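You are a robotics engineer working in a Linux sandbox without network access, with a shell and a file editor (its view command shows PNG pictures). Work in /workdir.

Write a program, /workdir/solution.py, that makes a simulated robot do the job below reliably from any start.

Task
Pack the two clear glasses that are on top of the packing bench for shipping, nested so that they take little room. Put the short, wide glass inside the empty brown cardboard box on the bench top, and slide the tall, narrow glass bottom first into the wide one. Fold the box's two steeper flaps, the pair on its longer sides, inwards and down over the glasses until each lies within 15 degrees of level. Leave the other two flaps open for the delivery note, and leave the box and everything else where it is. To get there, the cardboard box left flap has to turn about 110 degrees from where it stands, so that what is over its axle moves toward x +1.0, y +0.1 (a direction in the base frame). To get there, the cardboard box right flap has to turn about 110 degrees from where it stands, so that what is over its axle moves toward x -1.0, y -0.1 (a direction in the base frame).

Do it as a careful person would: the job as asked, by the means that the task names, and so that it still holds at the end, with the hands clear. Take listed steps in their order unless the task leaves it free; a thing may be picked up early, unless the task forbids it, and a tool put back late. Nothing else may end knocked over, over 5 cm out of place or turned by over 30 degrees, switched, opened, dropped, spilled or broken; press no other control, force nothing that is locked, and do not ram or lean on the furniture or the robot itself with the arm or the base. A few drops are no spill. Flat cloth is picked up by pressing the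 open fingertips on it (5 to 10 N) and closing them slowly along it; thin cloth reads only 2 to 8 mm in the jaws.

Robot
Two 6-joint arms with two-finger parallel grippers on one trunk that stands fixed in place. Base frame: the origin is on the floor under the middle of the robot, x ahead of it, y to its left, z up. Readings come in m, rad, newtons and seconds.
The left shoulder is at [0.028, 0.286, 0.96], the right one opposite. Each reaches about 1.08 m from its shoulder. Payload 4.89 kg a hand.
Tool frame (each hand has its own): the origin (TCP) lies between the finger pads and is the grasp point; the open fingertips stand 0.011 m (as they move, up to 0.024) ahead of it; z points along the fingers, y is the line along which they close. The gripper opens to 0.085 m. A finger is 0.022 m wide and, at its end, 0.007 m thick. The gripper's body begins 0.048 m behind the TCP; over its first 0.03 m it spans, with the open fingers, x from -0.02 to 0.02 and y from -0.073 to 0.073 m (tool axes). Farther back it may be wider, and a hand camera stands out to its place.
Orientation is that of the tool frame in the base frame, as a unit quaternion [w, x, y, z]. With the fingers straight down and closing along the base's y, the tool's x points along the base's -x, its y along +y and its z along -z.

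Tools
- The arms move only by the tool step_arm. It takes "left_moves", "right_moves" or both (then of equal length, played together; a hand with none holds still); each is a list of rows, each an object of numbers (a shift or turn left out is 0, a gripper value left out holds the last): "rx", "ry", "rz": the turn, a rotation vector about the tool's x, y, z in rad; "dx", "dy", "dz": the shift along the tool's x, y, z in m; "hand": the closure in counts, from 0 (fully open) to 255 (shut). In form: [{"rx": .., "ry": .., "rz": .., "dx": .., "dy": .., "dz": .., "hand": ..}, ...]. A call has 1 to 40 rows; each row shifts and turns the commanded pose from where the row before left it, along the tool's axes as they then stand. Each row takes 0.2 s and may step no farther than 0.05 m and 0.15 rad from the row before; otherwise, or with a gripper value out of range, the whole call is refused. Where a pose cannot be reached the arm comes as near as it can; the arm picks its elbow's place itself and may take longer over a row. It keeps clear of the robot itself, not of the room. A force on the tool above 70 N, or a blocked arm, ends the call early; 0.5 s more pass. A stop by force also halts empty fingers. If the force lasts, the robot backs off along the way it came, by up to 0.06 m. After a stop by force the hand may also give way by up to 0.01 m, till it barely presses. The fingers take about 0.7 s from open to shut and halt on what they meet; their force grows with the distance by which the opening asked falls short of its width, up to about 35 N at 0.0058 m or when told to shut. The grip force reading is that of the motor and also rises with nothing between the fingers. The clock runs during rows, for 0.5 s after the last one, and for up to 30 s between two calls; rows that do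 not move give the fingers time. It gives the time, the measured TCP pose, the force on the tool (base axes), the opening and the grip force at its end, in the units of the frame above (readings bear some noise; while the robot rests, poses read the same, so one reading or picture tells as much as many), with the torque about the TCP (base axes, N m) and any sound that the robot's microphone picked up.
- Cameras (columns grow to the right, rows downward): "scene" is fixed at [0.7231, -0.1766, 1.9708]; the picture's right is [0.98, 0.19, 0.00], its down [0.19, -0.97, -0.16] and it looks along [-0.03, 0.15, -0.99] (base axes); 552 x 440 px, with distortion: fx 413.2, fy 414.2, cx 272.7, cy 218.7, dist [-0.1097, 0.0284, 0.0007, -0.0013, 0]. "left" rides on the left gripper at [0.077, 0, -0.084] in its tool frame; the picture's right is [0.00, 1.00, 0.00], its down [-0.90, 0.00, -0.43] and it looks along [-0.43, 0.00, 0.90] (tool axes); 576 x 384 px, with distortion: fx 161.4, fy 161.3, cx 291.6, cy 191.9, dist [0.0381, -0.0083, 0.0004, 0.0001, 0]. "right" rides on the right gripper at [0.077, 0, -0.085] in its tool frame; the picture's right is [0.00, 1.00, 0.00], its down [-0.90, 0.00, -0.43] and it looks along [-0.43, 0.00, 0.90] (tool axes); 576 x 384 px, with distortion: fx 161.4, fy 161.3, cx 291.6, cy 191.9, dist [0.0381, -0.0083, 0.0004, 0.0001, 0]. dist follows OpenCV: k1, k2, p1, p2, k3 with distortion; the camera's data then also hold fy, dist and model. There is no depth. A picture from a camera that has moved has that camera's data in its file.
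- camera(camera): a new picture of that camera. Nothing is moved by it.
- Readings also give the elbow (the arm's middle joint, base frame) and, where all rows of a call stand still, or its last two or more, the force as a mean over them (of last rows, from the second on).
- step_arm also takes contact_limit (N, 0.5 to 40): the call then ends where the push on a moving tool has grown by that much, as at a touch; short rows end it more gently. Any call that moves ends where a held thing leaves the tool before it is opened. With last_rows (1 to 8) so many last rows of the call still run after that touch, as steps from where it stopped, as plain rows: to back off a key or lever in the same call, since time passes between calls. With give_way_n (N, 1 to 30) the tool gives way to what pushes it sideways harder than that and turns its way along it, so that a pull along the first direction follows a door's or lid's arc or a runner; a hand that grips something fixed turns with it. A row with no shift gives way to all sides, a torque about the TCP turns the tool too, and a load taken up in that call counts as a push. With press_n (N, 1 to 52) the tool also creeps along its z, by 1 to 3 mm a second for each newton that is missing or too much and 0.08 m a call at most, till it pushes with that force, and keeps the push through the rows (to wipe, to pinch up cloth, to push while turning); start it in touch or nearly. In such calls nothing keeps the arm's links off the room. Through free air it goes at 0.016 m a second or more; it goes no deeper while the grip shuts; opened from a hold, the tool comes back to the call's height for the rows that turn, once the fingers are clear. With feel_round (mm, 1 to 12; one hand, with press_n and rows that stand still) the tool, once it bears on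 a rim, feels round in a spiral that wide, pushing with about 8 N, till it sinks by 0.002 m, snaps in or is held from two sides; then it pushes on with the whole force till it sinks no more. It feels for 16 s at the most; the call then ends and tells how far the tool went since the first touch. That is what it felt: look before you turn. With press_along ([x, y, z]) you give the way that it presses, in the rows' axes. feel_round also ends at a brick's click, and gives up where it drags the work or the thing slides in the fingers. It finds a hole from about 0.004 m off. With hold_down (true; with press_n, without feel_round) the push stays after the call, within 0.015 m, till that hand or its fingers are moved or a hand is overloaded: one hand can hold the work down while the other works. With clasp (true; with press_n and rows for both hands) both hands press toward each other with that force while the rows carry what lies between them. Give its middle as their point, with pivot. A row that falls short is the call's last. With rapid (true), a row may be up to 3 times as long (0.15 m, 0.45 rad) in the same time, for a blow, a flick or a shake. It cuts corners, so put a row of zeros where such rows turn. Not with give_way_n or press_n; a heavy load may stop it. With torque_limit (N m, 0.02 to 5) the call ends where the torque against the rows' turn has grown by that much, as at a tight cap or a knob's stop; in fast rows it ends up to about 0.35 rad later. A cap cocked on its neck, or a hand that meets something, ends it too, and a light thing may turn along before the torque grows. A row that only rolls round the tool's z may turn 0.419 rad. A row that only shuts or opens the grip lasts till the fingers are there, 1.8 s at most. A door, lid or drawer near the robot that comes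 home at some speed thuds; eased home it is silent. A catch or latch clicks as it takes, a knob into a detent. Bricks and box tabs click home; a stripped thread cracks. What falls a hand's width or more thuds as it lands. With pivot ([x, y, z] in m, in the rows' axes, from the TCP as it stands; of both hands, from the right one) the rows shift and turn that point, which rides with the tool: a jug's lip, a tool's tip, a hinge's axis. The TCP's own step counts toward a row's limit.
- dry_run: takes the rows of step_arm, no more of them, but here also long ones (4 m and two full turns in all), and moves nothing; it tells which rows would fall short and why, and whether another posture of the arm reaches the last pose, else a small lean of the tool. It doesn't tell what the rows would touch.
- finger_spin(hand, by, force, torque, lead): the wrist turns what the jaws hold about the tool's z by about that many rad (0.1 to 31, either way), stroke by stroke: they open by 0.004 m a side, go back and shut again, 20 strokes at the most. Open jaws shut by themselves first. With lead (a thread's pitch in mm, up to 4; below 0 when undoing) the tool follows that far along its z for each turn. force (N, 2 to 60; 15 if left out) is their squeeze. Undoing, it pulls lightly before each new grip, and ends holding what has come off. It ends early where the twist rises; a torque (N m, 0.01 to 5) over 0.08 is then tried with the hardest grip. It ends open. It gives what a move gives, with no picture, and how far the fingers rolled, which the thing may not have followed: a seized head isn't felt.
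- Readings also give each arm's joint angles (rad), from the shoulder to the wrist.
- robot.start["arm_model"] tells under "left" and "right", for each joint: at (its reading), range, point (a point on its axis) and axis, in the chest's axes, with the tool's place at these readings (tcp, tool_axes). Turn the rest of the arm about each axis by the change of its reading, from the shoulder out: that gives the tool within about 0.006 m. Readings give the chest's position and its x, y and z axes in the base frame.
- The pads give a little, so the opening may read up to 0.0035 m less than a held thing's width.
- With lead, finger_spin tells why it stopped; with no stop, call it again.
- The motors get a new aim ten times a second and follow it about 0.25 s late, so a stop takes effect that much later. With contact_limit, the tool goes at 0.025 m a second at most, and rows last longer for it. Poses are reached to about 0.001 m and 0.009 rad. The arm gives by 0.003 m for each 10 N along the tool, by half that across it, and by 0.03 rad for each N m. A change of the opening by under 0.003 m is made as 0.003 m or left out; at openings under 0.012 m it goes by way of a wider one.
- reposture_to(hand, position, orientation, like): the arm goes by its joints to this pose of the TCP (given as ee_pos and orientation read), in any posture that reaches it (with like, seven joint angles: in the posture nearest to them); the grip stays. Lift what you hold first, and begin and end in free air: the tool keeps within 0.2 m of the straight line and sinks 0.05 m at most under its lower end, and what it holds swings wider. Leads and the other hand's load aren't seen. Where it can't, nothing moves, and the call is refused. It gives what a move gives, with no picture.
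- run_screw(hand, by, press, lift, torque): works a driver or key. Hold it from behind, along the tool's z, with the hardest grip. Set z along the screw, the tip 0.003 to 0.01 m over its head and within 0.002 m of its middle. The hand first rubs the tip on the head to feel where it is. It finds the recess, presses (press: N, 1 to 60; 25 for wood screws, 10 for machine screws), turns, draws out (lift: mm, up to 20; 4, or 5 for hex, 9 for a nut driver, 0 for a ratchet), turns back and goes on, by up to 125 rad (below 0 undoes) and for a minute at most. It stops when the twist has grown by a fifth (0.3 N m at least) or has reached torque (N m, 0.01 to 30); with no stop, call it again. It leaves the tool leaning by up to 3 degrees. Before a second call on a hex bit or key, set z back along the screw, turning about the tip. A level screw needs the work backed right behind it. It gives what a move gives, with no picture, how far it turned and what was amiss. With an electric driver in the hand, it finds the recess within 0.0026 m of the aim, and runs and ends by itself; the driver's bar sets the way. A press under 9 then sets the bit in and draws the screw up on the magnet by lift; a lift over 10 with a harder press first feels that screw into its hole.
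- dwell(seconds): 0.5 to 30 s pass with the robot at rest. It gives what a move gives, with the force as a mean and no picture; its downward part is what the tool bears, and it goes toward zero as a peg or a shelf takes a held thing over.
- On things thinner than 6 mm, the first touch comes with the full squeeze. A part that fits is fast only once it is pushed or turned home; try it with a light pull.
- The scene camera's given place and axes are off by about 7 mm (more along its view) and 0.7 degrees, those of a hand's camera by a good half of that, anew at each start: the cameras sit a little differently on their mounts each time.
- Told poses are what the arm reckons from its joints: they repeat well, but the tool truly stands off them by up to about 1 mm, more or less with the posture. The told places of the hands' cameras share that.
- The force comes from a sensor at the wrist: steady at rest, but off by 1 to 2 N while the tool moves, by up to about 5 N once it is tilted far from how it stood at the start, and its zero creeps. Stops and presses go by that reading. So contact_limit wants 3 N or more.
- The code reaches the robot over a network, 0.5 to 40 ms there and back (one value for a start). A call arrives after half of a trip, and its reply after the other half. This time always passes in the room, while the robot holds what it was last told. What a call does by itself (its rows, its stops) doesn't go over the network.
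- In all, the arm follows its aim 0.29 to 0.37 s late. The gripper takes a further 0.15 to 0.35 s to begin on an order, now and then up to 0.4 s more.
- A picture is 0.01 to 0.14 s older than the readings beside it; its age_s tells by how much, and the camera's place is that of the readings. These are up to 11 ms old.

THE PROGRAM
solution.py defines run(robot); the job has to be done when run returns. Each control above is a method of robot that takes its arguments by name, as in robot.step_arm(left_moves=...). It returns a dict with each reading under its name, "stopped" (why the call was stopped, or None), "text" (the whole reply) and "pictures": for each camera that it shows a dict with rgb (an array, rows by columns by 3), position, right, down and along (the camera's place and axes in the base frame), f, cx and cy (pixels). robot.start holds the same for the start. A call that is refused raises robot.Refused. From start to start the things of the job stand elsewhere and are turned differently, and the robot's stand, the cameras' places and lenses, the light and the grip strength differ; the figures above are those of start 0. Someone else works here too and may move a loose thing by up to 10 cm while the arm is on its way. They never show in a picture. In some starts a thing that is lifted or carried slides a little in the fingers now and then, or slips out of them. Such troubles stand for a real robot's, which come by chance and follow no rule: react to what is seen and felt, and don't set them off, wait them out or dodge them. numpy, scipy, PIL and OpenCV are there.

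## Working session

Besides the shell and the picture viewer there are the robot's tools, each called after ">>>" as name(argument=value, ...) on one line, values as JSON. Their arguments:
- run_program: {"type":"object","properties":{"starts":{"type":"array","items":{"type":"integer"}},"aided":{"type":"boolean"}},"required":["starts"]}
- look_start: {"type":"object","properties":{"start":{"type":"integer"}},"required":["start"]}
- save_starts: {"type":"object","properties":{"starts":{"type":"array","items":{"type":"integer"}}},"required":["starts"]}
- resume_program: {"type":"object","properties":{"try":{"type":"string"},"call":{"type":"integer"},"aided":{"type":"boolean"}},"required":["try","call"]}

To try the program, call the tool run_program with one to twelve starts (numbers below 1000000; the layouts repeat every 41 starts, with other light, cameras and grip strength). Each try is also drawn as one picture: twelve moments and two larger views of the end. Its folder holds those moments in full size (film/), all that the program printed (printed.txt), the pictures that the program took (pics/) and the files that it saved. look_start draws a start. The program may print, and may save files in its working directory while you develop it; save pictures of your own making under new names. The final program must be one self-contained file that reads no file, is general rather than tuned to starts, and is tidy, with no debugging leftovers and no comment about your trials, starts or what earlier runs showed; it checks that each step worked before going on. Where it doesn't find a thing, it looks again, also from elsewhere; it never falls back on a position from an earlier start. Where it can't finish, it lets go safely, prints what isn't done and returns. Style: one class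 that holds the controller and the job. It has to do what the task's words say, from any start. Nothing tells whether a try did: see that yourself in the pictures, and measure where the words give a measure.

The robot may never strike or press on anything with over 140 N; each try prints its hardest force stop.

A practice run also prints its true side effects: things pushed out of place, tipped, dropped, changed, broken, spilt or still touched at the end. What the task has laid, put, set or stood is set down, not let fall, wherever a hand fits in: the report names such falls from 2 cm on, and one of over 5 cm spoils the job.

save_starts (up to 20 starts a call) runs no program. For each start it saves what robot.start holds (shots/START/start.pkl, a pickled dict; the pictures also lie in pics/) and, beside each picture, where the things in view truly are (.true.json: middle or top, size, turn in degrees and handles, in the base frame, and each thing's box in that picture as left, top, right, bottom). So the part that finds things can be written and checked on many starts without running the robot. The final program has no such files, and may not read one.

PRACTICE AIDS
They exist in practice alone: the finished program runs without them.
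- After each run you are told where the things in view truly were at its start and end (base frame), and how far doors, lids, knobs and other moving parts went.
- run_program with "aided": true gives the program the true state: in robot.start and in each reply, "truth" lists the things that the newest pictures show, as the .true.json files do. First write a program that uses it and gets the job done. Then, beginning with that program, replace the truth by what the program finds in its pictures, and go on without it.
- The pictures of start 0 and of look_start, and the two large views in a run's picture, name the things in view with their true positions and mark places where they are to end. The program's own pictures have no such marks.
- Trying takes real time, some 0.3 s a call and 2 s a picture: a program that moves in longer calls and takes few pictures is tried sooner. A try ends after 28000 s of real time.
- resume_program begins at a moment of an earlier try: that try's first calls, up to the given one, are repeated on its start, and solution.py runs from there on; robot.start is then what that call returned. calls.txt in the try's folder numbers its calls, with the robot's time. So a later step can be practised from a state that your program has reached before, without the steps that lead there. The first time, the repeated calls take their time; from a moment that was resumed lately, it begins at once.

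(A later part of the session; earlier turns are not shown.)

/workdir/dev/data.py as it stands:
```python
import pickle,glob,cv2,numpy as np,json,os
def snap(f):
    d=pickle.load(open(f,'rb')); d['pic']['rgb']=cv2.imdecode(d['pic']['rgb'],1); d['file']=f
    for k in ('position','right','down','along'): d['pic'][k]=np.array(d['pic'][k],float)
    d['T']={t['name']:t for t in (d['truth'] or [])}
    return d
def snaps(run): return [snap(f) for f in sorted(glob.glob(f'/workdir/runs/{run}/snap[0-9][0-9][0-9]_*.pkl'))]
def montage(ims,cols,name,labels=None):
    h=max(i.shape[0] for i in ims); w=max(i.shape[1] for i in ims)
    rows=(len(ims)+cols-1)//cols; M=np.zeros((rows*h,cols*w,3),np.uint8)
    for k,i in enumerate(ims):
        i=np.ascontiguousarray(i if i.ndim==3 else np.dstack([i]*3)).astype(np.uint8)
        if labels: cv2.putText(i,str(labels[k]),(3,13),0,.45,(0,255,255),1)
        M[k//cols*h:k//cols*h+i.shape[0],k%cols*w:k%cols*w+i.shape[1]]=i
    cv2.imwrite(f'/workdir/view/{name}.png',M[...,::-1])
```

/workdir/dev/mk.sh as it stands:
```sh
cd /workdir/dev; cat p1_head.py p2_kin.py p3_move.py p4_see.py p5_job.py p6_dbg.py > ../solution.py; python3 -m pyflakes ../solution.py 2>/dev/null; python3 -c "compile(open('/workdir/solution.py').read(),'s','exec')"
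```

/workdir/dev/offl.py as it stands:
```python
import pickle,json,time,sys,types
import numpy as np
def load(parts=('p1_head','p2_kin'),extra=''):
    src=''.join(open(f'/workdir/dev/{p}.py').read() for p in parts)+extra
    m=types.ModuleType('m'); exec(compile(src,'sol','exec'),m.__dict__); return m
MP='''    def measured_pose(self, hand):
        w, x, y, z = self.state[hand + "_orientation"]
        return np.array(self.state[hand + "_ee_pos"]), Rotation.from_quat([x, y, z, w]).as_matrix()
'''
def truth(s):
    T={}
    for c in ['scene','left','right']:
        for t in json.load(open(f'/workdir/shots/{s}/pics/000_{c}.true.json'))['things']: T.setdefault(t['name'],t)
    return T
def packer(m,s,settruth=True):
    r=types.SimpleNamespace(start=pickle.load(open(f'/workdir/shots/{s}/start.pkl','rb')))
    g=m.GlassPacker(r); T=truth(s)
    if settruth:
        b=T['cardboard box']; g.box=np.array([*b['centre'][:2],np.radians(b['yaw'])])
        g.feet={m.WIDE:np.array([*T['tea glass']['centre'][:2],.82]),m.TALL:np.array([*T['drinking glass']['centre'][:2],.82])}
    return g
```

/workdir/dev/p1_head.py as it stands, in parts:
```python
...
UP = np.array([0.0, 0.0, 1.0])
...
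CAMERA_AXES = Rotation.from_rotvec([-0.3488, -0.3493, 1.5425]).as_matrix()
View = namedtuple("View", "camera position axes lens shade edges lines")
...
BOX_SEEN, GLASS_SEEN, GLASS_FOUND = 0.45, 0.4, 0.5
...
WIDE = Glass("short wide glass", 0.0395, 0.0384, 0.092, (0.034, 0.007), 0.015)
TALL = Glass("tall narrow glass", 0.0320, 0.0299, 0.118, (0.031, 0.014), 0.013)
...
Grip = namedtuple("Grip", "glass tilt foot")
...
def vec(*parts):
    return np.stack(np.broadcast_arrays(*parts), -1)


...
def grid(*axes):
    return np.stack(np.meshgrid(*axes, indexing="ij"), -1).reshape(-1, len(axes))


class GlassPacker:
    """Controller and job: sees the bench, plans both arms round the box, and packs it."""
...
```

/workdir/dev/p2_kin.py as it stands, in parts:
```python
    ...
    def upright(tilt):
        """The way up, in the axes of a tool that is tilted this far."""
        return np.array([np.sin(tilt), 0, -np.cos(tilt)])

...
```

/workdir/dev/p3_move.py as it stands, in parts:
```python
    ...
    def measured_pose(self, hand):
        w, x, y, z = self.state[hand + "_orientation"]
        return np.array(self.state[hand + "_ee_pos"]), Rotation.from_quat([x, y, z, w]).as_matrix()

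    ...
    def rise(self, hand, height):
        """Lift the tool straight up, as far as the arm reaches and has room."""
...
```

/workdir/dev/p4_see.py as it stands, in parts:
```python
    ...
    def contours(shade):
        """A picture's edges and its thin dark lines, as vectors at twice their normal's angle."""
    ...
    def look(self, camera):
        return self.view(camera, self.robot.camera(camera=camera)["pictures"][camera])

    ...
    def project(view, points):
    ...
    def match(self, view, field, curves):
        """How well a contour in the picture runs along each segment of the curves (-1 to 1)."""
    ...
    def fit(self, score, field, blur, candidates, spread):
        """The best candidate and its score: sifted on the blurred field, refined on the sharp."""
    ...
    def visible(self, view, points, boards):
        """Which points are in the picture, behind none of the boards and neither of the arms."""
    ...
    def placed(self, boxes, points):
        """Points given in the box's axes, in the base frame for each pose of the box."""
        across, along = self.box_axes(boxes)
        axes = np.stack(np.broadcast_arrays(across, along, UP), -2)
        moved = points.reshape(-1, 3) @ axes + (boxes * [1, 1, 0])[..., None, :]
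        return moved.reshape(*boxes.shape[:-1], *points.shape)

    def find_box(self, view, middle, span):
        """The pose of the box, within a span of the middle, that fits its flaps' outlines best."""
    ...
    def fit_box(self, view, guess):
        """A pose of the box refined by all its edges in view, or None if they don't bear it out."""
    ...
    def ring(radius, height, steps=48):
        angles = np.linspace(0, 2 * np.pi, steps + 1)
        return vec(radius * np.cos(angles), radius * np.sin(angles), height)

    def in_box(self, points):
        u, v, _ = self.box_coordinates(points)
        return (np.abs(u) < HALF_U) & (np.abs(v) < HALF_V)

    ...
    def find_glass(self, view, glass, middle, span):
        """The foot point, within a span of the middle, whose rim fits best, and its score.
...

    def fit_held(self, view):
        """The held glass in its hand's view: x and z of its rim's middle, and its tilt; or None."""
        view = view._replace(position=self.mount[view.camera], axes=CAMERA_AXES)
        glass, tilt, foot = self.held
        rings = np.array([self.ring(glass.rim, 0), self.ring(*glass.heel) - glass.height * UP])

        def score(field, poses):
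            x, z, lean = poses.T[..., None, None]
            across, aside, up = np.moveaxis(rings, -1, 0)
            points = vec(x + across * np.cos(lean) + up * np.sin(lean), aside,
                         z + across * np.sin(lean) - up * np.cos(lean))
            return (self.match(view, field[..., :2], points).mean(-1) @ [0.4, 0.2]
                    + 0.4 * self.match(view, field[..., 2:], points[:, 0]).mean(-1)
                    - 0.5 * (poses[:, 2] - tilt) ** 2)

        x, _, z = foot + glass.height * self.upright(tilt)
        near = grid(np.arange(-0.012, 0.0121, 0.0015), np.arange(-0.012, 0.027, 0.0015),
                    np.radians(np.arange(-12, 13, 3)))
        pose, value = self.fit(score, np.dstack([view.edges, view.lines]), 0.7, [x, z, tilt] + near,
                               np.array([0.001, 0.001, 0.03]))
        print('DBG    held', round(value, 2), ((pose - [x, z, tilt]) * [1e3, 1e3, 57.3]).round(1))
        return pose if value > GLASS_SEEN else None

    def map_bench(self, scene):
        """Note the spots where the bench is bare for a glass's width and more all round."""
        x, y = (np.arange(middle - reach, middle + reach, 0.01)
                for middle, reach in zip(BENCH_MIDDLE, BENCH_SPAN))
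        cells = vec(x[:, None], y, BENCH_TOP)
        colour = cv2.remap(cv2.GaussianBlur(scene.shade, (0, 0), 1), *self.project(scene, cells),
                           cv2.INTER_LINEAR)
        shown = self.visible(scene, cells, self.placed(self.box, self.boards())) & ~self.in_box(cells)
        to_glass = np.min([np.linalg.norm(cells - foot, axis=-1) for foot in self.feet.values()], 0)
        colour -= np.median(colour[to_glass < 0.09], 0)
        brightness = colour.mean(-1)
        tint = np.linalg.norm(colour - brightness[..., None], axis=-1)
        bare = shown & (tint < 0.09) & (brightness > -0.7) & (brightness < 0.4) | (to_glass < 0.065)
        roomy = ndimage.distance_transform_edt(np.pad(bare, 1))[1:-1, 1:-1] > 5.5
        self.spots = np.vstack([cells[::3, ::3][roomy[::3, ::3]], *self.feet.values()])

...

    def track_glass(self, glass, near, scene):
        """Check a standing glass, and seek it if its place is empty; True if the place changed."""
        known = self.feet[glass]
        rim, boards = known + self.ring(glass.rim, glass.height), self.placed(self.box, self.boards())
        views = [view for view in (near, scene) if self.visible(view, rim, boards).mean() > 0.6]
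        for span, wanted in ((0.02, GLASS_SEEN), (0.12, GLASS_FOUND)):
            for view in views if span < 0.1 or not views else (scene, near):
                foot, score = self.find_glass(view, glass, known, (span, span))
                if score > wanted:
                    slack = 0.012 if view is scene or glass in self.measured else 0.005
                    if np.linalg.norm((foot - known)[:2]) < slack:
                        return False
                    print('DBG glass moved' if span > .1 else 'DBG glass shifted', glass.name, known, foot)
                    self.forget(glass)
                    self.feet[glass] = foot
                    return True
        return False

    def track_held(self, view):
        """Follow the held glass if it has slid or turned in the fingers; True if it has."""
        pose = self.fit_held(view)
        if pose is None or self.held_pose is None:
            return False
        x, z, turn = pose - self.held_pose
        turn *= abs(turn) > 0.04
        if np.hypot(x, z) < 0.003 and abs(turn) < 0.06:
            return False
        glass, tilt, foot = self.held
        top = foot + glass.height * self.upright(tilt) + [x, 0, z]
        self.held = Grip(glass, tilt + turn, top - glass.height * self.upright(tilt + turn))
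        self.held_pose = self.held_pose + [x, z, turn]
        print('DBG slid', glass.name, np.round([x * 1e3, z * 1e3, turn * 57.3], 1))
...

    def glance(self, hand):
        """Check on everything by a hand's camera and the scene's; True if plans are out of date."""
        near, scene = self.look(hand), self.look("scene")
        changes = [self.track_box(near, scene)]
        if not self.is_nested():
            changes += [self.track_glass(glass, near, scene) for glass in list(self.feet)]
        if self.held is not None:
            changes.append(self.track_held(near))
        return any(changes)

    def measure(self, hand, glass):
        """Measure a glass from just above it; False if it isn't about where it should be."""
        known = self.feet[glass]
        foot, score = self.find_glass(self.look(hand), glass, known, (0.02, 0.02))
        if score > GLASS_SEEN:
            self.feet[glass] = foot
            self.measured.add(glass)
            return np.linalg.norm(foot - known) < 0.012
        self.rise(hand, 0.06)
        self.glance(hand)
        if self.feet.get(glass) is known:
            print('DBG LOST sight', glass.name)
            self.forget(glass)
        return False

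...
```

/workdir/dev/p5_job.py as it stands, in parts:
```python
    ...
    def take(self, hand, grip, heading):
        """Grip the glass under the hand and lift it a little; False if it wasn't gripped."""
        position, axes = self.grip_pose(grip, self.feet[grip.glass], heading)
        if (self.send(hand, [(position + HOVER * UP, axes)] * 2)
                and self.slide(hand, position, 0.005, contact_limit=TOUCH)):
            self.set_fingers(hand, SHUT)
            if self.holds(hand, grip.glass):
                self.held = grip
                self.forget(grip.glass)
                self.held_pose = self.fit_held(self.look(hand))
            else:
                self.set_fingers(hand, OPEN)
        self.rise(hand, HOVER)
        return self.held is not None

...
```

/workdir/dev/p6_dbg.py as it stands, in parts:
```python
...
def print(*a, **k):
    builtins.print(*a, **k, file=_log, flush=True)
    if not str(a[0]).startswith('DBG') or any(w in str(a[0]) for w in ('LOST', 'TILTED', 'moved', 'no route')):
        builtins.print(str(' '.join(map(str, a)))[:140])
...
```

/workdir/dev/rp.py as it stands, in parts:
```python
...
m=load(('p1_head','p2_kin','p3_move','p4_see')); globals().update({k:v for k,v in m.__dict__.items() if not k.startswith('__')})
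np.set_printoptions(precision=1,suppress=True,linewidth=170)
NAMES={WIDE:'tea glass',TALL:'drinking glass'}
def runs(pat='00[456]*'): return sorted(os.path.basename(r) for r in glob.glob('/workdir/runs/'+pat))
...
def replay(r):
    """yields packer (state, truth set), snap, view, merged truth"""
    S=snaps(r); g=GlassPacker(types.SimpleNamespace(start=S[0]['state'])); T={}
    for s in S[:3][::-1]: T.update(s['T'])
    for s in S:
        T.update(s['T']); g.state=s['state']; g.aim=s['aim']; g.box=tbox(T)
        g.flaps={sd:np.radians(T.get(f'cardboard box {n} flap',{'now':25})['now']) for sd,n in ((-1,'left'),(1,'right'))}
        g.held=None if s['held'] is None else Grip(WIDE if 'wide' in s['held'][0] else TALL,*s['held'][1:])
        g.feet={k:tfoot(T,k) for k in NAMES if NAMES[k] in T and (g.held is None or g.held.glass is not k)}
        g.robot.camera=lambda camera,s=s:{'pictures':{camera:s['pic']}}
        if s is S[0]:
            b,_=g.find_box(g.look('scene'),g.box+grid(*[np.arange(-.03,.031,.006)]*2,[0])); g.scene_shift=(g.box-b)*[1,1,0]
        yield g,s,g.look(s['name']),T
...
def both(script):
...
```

View /workdir/runs/008_start3/film.png

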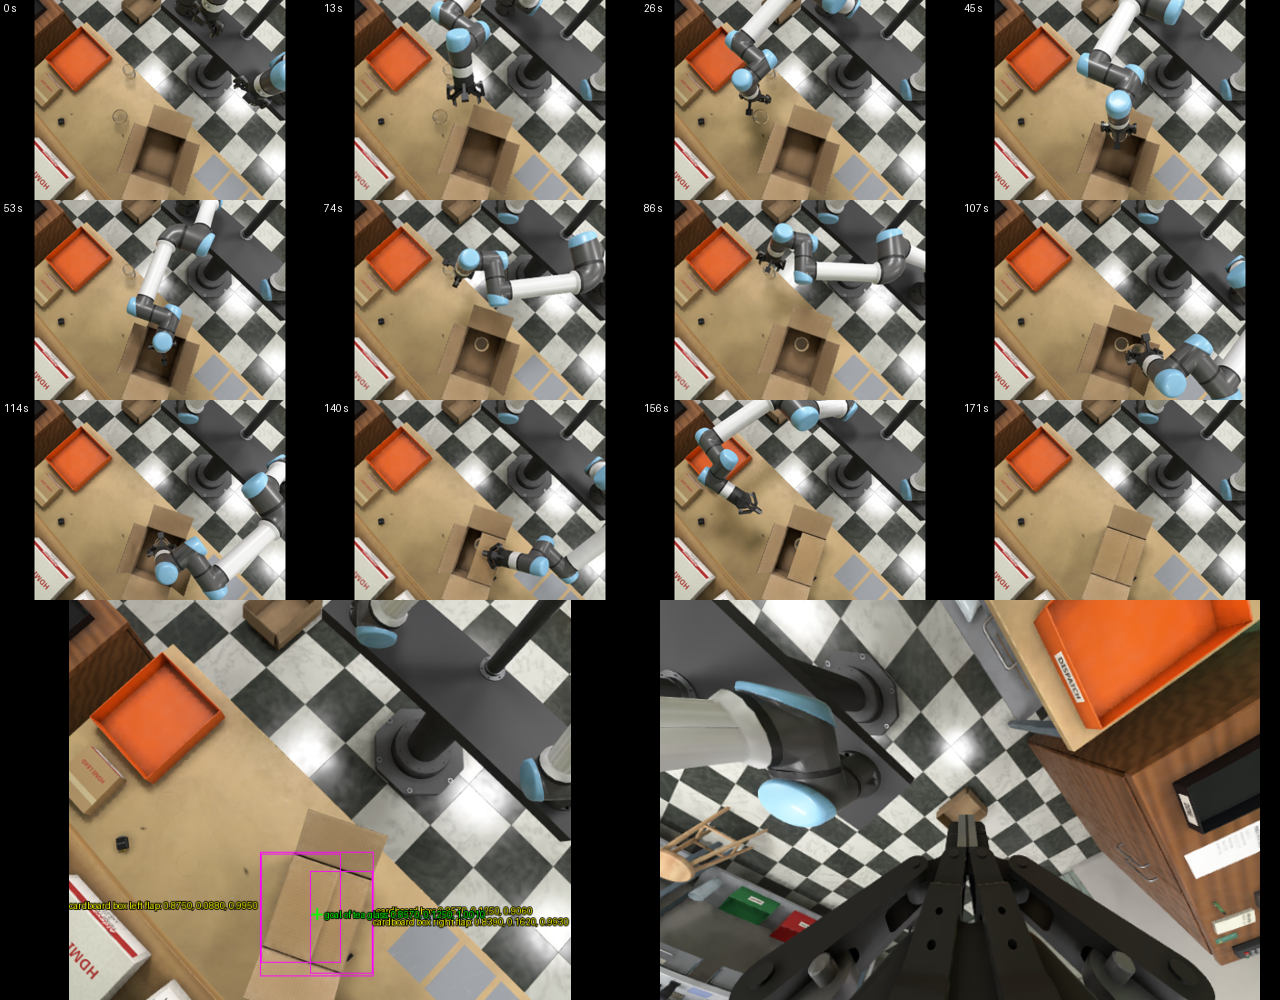

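```bash
cd /workdir/dev; sed -i 's/^m=load((.p1_head.,.p2_kin.,.p3_move.,.p4_see.))/m=load(("p1_head","p2_kin","p3_move","p4_see","p5_job"))/; s/^np.set_printoptions/m.print=lambda *a,**k:None\nnp.set_printoptions/' rp.py; python3 - <<'E'
s=open('rp.py').read()
s=s.replace("b,_=g.find_box(g.look('scene'),g.box+grid(*[np.arange(-.03,.031,.006)]*2,[0])); g.scene_shift","b=g.fit_box(g.look('scene'),g.box); g.scene_shift")
open('rp.py','w').write(s)
E
cat > w6.py <<'E'
from rp import *
# cache the held views
out=[]
for r in runs():
    for g,s,v,T in replay(r):
        h=s['name']
        if h=='scene' or g.held is None or NAMES[g.held.glass] not in s['T']: continue
        gl,tilt,foot=g.held; p,R=g.measured_pose(h); t=s['T'][NAMES[gl]]; up=g.upright(tilt)
        tc=(np.array(t['centre'])-p)@R; d=tc-(foot+up*gl.height/2)
        if s['tag']=='gripped': d0=d
        out.append(dict(r=r,tag=s['tag'],glass=gl.name,tilt=tilt,foot=foot,d=d-d0,d0=d0,ttilt=t['tilt'],R=R,rgb=s['pic']['rgb'],lens=v.lens,mount=g.mount[h],inbox=bool(g.in_box(p)),t=s['state']['t']))
        dd=d-d0
        if np.abs(dd).max()>.002 : print(r,gl.name[:5],s['tag'],s['state']['t'],'grip tilt',np.degrees(tilt).round(),'across,y,down',np.array([dd@g.upright(tilt+np.pi/2),dd[1],-dd@up])*1e3,'true tilt',t['tilt'],'hand',np.degrees(np.arccos(min(1,(R@up)[2]))).round(1))
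pickle.dump(out,open('held.pkl','wb')); print(len(out))
E
python3 w6.py
```

```text
005_start11 tall  above 65.7 grip tilt 15.0 across,y,down [1.3 0.1 3.7] true tilt 1 hand 0.1
005_start12 short above 37.7 grip tilt 10.0 across,y,down [ 1.2 -0.3 -3.4] true tilt 1 hand 0.3
005_start13 short glance 88.7 grip tilt 15.0 across,y,down [ 0.4 -3.   0.8] true tilt 15 hand 14.9
005_start13 short above 91.3 grip tilt 15.0 across,y,down [ 0.6 -2.8  0.7] true tilt 1 hand 0.1
005_start13 tall  glance 165.3 grip tilt 15.0 across,y,down [ 2.4 -2.8 -0.2] true tilt 13 hand 12.5
005_start13 tall  above 167.9 grip tilt 15.0 across,y,down [ 2.1 -2.1  0.7] true tilt 0 hand 0.1
005_start15 short above 30.5 grip tilt 15.0 across,y,down [-2.1 -1.   1.1] true tilt 1 hand 0.1
005_start15 tall  glance 67.8 grip tilt 25.0 across,y,down [2.8 1.1 9. ] true tilt 5 hand 3.9
005_start15 tall  above 70.8 grip tilt 25.0 across,y,down [ 2.2 -0.1 15. ] true tilt 2 hand 0.2
005_start5 short glance 39.6 grip tilt 55.0 across,y,down [ 6.2 -0.6  0.1] true tilt 6 hand 2.5
005_start5 short above 41.1 grip tilt 55.0 across,y,down [ 6.2 -0.2 -0.4] true tilt 6 hand 0.0
005_start5 short glance 76.6 grip tilt 15.0 across,y,down [4.5 1.5 2.8] true tilt 13 hand 15.8
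005_start5 short above 79.0 grip tilt 15.0 across,y,down [ 4.9 -0.   6.3] true tilt 2 hand 0.1
005_start8 short above 39.4 grip tilt 55.0 across,y,down [-1.1 -0.8  1.7] true tilt 3 hand 0.3
005_start8 short glance 78.0 grip tilt 15.0 across,y,down [2.4 0.2 1.1] true tilt 12 hand 12.3
006_start17 short above 35.3 grip tilt 35.0 across,y,down [-1.1 -0.   2. ] true tilt 1 hand 0.2
006_start18 short glance 37.0 grip tilt -10.0 across,y,down [2.2 0.9 0.6] true tilt 5 hand 3.8
006_start18 short above 39.2 grip tilt -10.0 across,y,down [ 2.1 -0.   0.2] true tilt 1 hand 0.1
006_start41 tall  glance 174.5 grip tilt 10.0 across,y,down [3.2 0.1 2.1] true tilt 18 hand 19.2
006_start41 tall  above 177.5 grip tilt 10.0 across,y,down [ 3.4 -0.   2.6] true tilt 4 hand 0.3
006_start50 short glance 37.9 grip tilt 25.0 across,y,down [ 2.9 -0.1  0.1] true tilt 9 hand 9.0
006_start60 short glance 38.5 grip tilt 20.0 across,y,down [5.7 0.1 0. ] true tilt 6 hand 0.1
006_start60 short above 41.5 grip tilt 20.0 across,y,down [ 5.7 -0.1 -0.1] true tilt 6 hand 0.2
206
```

```bash
cd /workdir/dev; cat > w7.py <<'E'
from rp import *
D=pickle.load(open('held.pkl','rb'))
g=GlassPacker.__new__(GlassPacker); g.random=np.random.default_rng(0)
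def mkview(d):
    shade=np.log(d['rgb'].astype(np.float32)+12)
    return View('right',d['mount'],CAMERA_AXES,d['lens'],shade,*g.contours(shade))
def pts(poses,rings):
    x, z, lean = poses.T[..., None, None]
    across, aside, up = np.moveaxis(rings, -1, 0)
    return vec(x + across * np.cos(lean) + up * np.sin(lean), aside, z + across * np.sin(lean) - up * np.cos(lean))
for d in D: d['g']=WIDE if 'wide' in d['glass'] else TALL
if __name__=='__main__':
    ims=[];lab=[]
    for d in [d for d in D if d['g'] is TALL and d['r'] in ('004_start3','005_start15','006_start41','005_start2','006_start19')][:18]:
        im=d['rgb'][70:340,170:420].astype(float); ims.append(np.clip(im*140/np.percentile(im,70),0,255)); lab.append(f"{d['r'][9:]} {d['tag']} {np.degrees(d['tilt']):.0f}")
    montage(ims,6,'m',lab)
E
python3 w7.py
```

```text
(no output)
```

View /workdir/view/m.png

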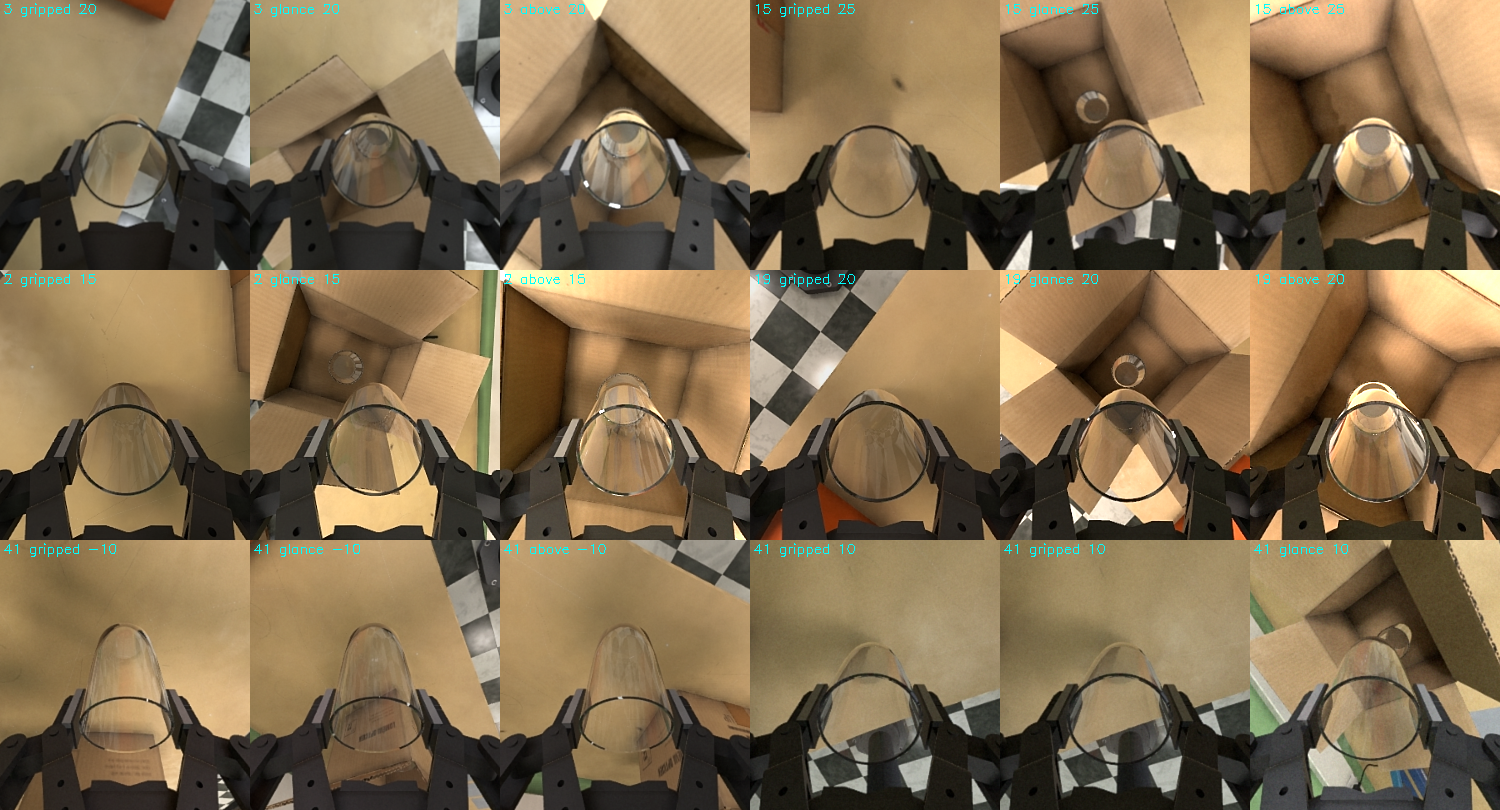

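```bash
cd /workdir/dev; cat > w8.py <<'E'
from w7 import *
VAR={'cur':(.4,.4,.2,.5,0),'line':(0,1,0,.5,0),'lineheel':(0,.8,.2,.5,0),'l+e.2':(.2,.6,.2,.5,0),'lineheel2':(0,.8,.2,2,0),'dark':(0,0,0,.5,1),'darkheel':(0,0,.2,.5,.8),'darkheel2':(0,0,.2,2,.8)}
def script(k,add):
  R=sorted({d['r'] for d in D})[k::2]
  base={}
  for d in D:
    if d['r'] not in R: continue
    v=mkview(d); gl=d['g']; tilt=d['tilt']; x,_,z=d['foot']+gl.height*g.upright(tilt)
    rings=np.array([g.ring(gl.rim,0,64),g.ring(*gl.heel,64)-gl.height*UP]); tri=np.array([g.ring(gl.rim+o,0,64) for o in (-.0022,0,.0022)])
    grey=cv2.GaussianBlur(v.shade.mean(-1),(0,0),.7)
    near=grid(np.arange(-0.012, 0.0121, 0.0015), np.arange(-0.012, 0.027, 0.0015), np.radians(np.arange(-12, 13, 3)))
    for name,(we,wl,wh,prior,wd) in VAR.items():
        def score(f,P):
            p=pts(P,rings); s=-prior*(P[:,2]-tilt)**2
            if we or wh: s=s+g.match(v,f[...,:2],p).mean(-1)@[we,wh]
            if wl: s=s+wl*g.match(v,f[...,2:4],p[:,0]).mean(-1)
            if wd:
                X,Y=g.project(v,pts(P,tri)); q=cv2.remap(np.ascontiguousarray(f[...,4]),X.reshape(len(P),-1),Y.reshape(len(P),-1),cv2.INTER_LINEAR).reshape(X.shape)
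                a,b=q[:,0]-q[:,1],q[:,2]-q[:,1]
                s=s+wd*(np.tanh(a/.3)+np.tanh(b/.3)).mean(-1)/2
            return s
        F=np.dstack([v.edges,v.lines,grey])
        pose,val=g.fit(score,F,.7,[x,z,tilt]+near,np.array([.001,.001,.03]))
        if d['tag']=='gripped': base[name]=pose; continue
        dp=pose-base[name]; gain=val-score(F,base[name][None])[0]
        up=g.upright(tilt); ac=g.upright(tilt+np.pi/2); sh=np.array([dp[0],0,dp[1]])
        ec=sh-gl.height/2*(g.upright(tilt+dp[2])-up)-d['d']; slid=np.abs(d['d'][[0,2]]).max()>.002
        ef=sh-gl.height*(g.upright(tilt+dp[2])-up)-d['d']*1.8
        add((name,gl.name[:4],'slid' if slid else d['tag']+'box'*d['inbox']),np.r_[ec@ac*1e3,-ec@up*1e3,ef@ac*1e3*(not slid),gain*100,val*100])
def report(res):
    for k in sorted(res):
        if k[2] in('glance','above'): continue
        a=np.array(res[k]); print(' '.join(k).ljust(26),len(a),'rms centre,down,foot',np.sqrt((a[:,:3]**2).mean(0)),'max',np.abs(a[:,:3]).max(0),'gain',np.percentile(a[:,3],[0,50,100]),'min sc',a[:,4].min().round())
import rp; rp.report=report
both(script)
E
time python3 w8.py
```

```text
cur shor abovebox          22 rms centre,down,foot [1.9 2.4 3.3] max [5.  6.4 8.9] gain [ 0.6  4.9 13.6] min sc 52.0
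cur shor glancebox         23 rms centre,down,foot [1.2 0.8 2.3] max [4.4 2.3 8. ] gain [ 0.6  2.5 26.3] min sc 51.0
cur shor slid              14 rms centre,down,foot [1.9 2.1 0. ] max [4.4 6.6 0. ] gain [10.9 24.5 39.9] min sc 57.0
cur tall abovebox          23 rms centre,down,foot [3.  1.8 5.7] max [ 5.6  6.9 11.5] gain [ 0.3  3.9 10.4] min sc 49.0
cur tall glancebox         23 rms centre,down,foot [1.4 0.6 2.8] max [3.4 1.2 6.5] gain [ 0.1  1.1 10.9] min sc 58.0
cur tall slid              6 rms centre,down,foot [2.1 3.8 0. ] max [4.2 7.  0. ] gain [ 1.7 32.9 39.5] min sc 57.0
dark shor abovebox         22 rms centre,down,foot [4.5 5.9 8.8] max [ 7.9 10.2 20. ] gain [ 2.4 14.3 42.2] min sc 30.0
dark shor glancebox        23 rms centre,down,foot [1.6 1.1 3.3] max [4.1 3.1 7.5] gain [ 0.2  2.3 51.9] min sc 41.0
dark shor slid             14 rms centre,down,foot [4.1 4.  0. ] max [ 8.6 10.4  0. ] gain [13.9 52.3 90.2] min sc 36.0
dark tall abovebox         23 rms centre,down,foot [ 5.1  6.5 10.2] max [10.3 12.1 21.7] gain [ 1.6  8.7 21.8] min sc 42.0
dark tall glancebox        23 rms centre,down,foot [3.7 2.1 7.4] max [11.5  6.5 23.1] gain [ 0.2  2.3 18.2] min sc 51.0
dark tall slid             6 rms centre,down,foot [3.3 5.1 0. ] max [6.5 9.  0. ] gain [12.5 36.1 85.3] min sc 47.0
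darkheel shor abovebox     22 rms centre,down,foot [2.7 5.2 4.6] max [5.2 8.9 8.4] gain [ 0.1 12.8 31.7] min sc 34.0
darkheel shor glancebox    23 rms centre,down,foot [1.6 1.3 2.9] max [4.8 3.9 8.7] gain [ 0.1  2.3 42.2] min sc 42.0
darkheel shor slid         14 rms centre,down,foot [3.1 4.2 0. ] max [6.6 7.9 0. ] gain [12.  41.9 80.1] min sc 38.0
darkheel tall abovebox     23 rms centre,down,foot [4.8 6.5 8.9] max [ 9.3 12.9 15.9] gain [ 1.9  7.9 21.3] min sc 38.0
darkheel tall glancebox    23 rms centre,down,foot [2.7 1.3 5.4] max [ 6.8  3.  12.8] gain [0.2 2.7 7.6] min sc 48.0
darkheel tall slid         6 rms centre,down,foot [2.4 4.5 0. ] max [5.5 8.6 0. ] gain [ 6.4 30.3 72.2] min sc 45.0
darkheel2 shor abovebox    22 rms centre,down,foot [2.6 5.1 4.3] max [5.  8.7 8. ] gain [ 0.2 12.8 32.3] min sc 34.0
darkheel2 shor glancebox   23 rms centre,down,foot [1.5 1.3 2.8] max [4.4 3.9 7.9] gain [ 0.1  2.1 43. ] min sc 42.0
darkheel2 shor slid        14 rms centre,down,foot [3.  4.1 0. ] max [6.5 7.8 0. ] gain [12.5 41.5 78.6] min sc 35.0
darkheel2 tall abovebox    23 rms centre,down,foot [4.3 5.8 8.1] max [ 9.1 13.  15.4] gain [ 1.9  7.8 20.9] min sc 36.0
darkheel2 tall glancebox   23 rms centre,down,foot [2.1 1.1 4.2] max [4.7 2.8 9.3] gain [0.2 2.7 7.1] min sc 48.0
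darkheel2 tall slid        6 rms centre,down,foot [2.4 4.5 0. ] max [5.6 8.6 0. ] gain [ 6.5 30.1 72.1] min sc 45.0
l+e.2 shor abovebox        22 rms centre,down,foot [1.8 2.5 3.2] max [5.  6.6 9.1] gain [ 1.   6.  19.3] min sc 48.0
l+e.2 shor glancebox       23 rms centre,down,foot [1.2 0.8 2.3] max [4.4 2.4 8.5] gain [ 0.2  3.1 34.1] min sc 51.0
l+e.2 shor slid            14 rms centre,down,foot [1.9 2.2 0. ] max [4.5 6.9 0. ] gain [15.2 31.  50.7] min sc 53.0
l+e.2 tall abovebox        23 rms centre,down,foot [3.  2.6 5.6] max [ 5.4  7.1 11.2] gain [ 0.5  3.1 13.5] min sc 46.0
l+e.2 tall glancebox       23 rms centre,down,foot [1.3 0.5 2.5] max [3.2 1.2 6. ] gain [ 0.   1.2 16.3] min sc 56.0
l+e.2 tall slid            6 rms centre,down,foot [2.  3.9 0. ] max [3.9 7.  0. ] gain [ 2.8 32.8 49.4] min sc 54.0
line shor abovebox         22 rms centre,down,foot [2.2 2.6 4.2] max [ 6.   6.6 10.2] gain [ 1.3  8.1 29.5] min sc 43.0
line shor glancebox        23 rms centre,down,foot [1.8 0.9 4.1] max [ 6.8  1.5 16. ] gain [ 0.1  4.7 46.4] min sc 52.0
line shor slid             14 rms centre,down,foot [2.2 2.2 0. ] max [4.7 7.1 0. ] gain [19.3 46.9 59. ] min sc 47.0
line tall abovebox         23 rms centre,down,foot [3.9 3.  8. ] max [14.3  8.3 30.7] gain [ 0.7  2.8 22.9] min sc 46.0
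line tall glancebox        23 rms centre,down,foot [2.8 1.  5.9] max [ 9.5  3.2 20.8] gain [ 0.1  1.8 26.9] min sc 58.0
line tall slid             6 rms centre,down,foot [2.3 4.4 0. ] max [3.3 8.2 0. ] gain [ 6.  44.7 71.3] min sc 55.0
lineheel shor abovebox     22 rms centre,down,foot [1.9 2.6 3.4] max [ 5.6  7.  10.2] gain [ 1.4  6.9 24.6] min sc 44.0
lineheel shor glancebox    23 rms centre,down,foot [1.1 0.7 2.1] max [3.4 1.3 6.6] gain [ 0.   4.2 42.3] min sc 52.0
lineheel shor slid         14 rms centre,down,foot [1.9 2.2 0. ] max [4.8 7.1 0. ] gain [19.  37.4 62.1] min sc 48.0
lineheel tall abovebox     23 rms centre,down,foot [3.1 3.3 5.8] max [ 6.8  7.7 12.7] gain [ 0.5  2.8 18.8] min sc 43.0
lineheel tall glancebox    23 rms centre,down,foot [1.4 0.6 2.7] max [3.7 1.4 7.7] gain [ 0.1  1.4 22.3] min sc 54.0
lineheel tall slid         6 rms centre,down,foot [1.9 4.  0. ] max [3.8 7.1 0. ] gain [ 4.1 33.2 59.4] min sc 53.0
lineheel2 shor abovebox    22 rms centre,down,foot [2.  2.9 3.5] max [4.9 7.1 8.7] gain [ 1.4  7.4 25.1] min sc 44.0
lineheel2 shor glancebox   23 rms centre,down,foot [0.9 0.7 1.9] max [2.6 1.3 5. ] gain [ 0.2  3.2 42. ] min sc 52.0
lineheel2 shor slid        14 rms centre,down,foot [1.9 2.1 0. ] max [4.5 6.9 0. ] gain [19.4 36.7 60.7] min sc 48.0
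lineheel2 tall abovebox    23 rms centre,down,foot [2.7 2.9 5. ] max [5.2 7.  9.2] gain [ 0.4  3.2 17.9] min sc 43.0
lineheel2 tall glancebox   23 rms centre,down,foot [1.1 0.6 2.2] max [3.4 1.2 7.2] gain [ 0.1  1.4 21.4] min sc 53.0
lineheel2 tall slid        6 rms centre,down,foot [2. 4. 0.] max [3.8 7.1 0. ] gain [ 4.  32.8 58.4] min sc 52.0
real	1m31.294s
user	2m42.245s
sys	0m5.279s
```

```bash
cd /workdir/dev; python3 - <<'E'
s=open('p4_see.py').read()
a=s.index('    def fit_held'); b=s.index('    def map_bench')
s=s[:a]+'''    def fit_held(self, view):
        """The held glass in its hand's view: x and z of its rim's middle, and its tilt.

        The last such pose stands unless another fits clearly better.
        """
        view = view._replace(position=self.mount[view.camera], axes=CAMERA_AXES)
        glass, tilt, foot = self.held
        rings = np.array([self.ring(glass.rim, 0), self.ring(*glass.heel) - glass.height * UP])

        def score(field, poses):
            x, z, lean = poses.T[..., None, None]
            across, aside, up = np.moveaxis(rings, -1, 0)
            points = vec(x + across * np.cos(lean) + up * np.sin(lean), aside,
                         z + across * np.sin(lean) - up * np.cos(lean))
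            return (self.match(view, field[..., :2], points).mean(-1) @ [0.4, 0.2]
                    + 0.4 * self.match(view, field[..., 2:], points[:, 0]).mean(-1)
                    - 1.5 * (poses[:, 2] - tilt) ** 2)

        x, _, z = foot + glass.height * self.upright(tilt)
        near = grid(np.arange(-0.012, 0.0121, 0.0015), np.arange(-0.009, 0.027, 0.0015),
                    np.radians(np.arange(-12, 13, 3)))
        field = np.dstack([view.edges, view.lines])
        pose, value = self.fit(score, field, 0.7, [x, z, tilt] + near, np.array([0.001, 0.001, 0.03]))
        print('DBG    held', round(value, 2), ((pose - [x, z, tilt]) * [1e3, 1e3, 57.3]).round(1), self.held_pose is not None and (value - score(field, self.held_pose[None])[0]).round(2))
        if self.held_pose is None or value > max(GLASS_SEEN, score(field, self.held_pose[None])[0] + 0.14):
            return pose
        return self.held_pose

'''+s[b:]
a=s.index('    def track_glass'); b=s.index('    def glance')
s=s[:a]+'''    def track_glass(self, glass, near, scene):
        """Check a standing glass, and seek it if its place is empty; True if it is elsewhere."""
        known = self.feet[glass]
        rim, boards = known + self.ring(glass.rim, glass.height), self.placed(self.box, self.boards())
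        looks = [(view, 0.02, GLASS_SEEN) for view in (near, scene)
                 if self.visible(view, rim, boards).mean() > 0.6]
        if looks:
            looks += [(view, 0.12, GLASS_FOUND) for view in (scene, near)]
        for view, span, wanted in looks:
            foot, score = self.find_glass(view, glass, known, (span, span))
            if score < wanted:
                continue
            elsewhere = np.linalg.norm((foot - known)[:2]) > (0.01 if view is near else 0.014)
            if elsewhere or (view is near and glass not in self.measured):
                if elsewhere: print('DBG glass moved', glass.name, view.camera, known.round(3), foot.round(3))  # DBG
                self.feet[glass] = foot
                self.measured.discard(glass)
            return elsewhere
        return False

    def track_held(self, view):
        """Follow the held glass if it has slid or turned in the fingers; True if it has."""
        pose = self.fit_held(view)
        (x, z, turn), self.held_pose = pose - self.held_pose, pose
        glass, tilt, foot = self.held
        top = foot + glass.height * self.upright(tilt) + [x, 0, z]
        self.held = Grip(glass, tilt + turn, top - glass.height * self.upright(tilt + turn))
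        if x: print('DBG slid', glass.name, np.round([x * 1e3, z * 1e3, turn * 57.3], 1))  # DBG
        return np.linalg.norm(self.held.foot - foot) > 0.003

'''+s[b:]
s=s.replace('''        self.rise(hand, 0.06)
        self.glance(hand)
        if self.feet.get(glass) is known:
''','''        self.rise(hand, 0.06)
        if not self.track_glass(glass, self.look(hand), self.look("scene")):
''')
open('p4_see.py','w').write(s)
s=open('p5_job.py').read()
s=s.replace('''                self.held = grip
''','''                self.held, self.held_pose = grip, None
''')
open('p5_job.py','w').write(s)
E
sed -i "s/('LOST', 'TILTED', 'moved', 'no route')/('LOST', 'slid', 'moved', 'no route')/" p6_dbg.py; sh mk.sh; cat t6.py | head -40
```

```text
from offl import *
import re
src=open('p1_head.py').read()
def variant(w,t,h):
    s=src.replace('0.092, 0.010)',f'0.092, {w})').replace('0.118, 0.006)',f'0.118, {t})').replace('HOVER = 0.042',f'HOVER = {h}')
    open(f'/workdir/dev/_v{sys.argv[1]}.py','w').write(s); return load((f'_v{sys.argv[1]}','p2_kin'),MP)
m=variant(*[(0.010,0.006,0.042),(0.016,0.013,0.048)][int(sys.argv[1])])
out=[]
for s in range(20):
    g=packer(m,s); grips=[g.grip_at(m.WIDE,a) for a in m.TILTS]
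    put=max(g.targets(h,grips)[1].max() for h in m.HANDS)
    pw=max(g.stances(h,grips,g.feet[m.WIDE][None])[0].max() for h in m.HANDS)
    pt=max(g.stances(h,[g.grip_at(m.TALL,a) for a in m.TILTS],g.feet[m.TALL][None])[0].max() for h in m.HANDS)
    out.append((put,pw,pt))
print((np.array(out).T*1e3).round().astype(int))
```

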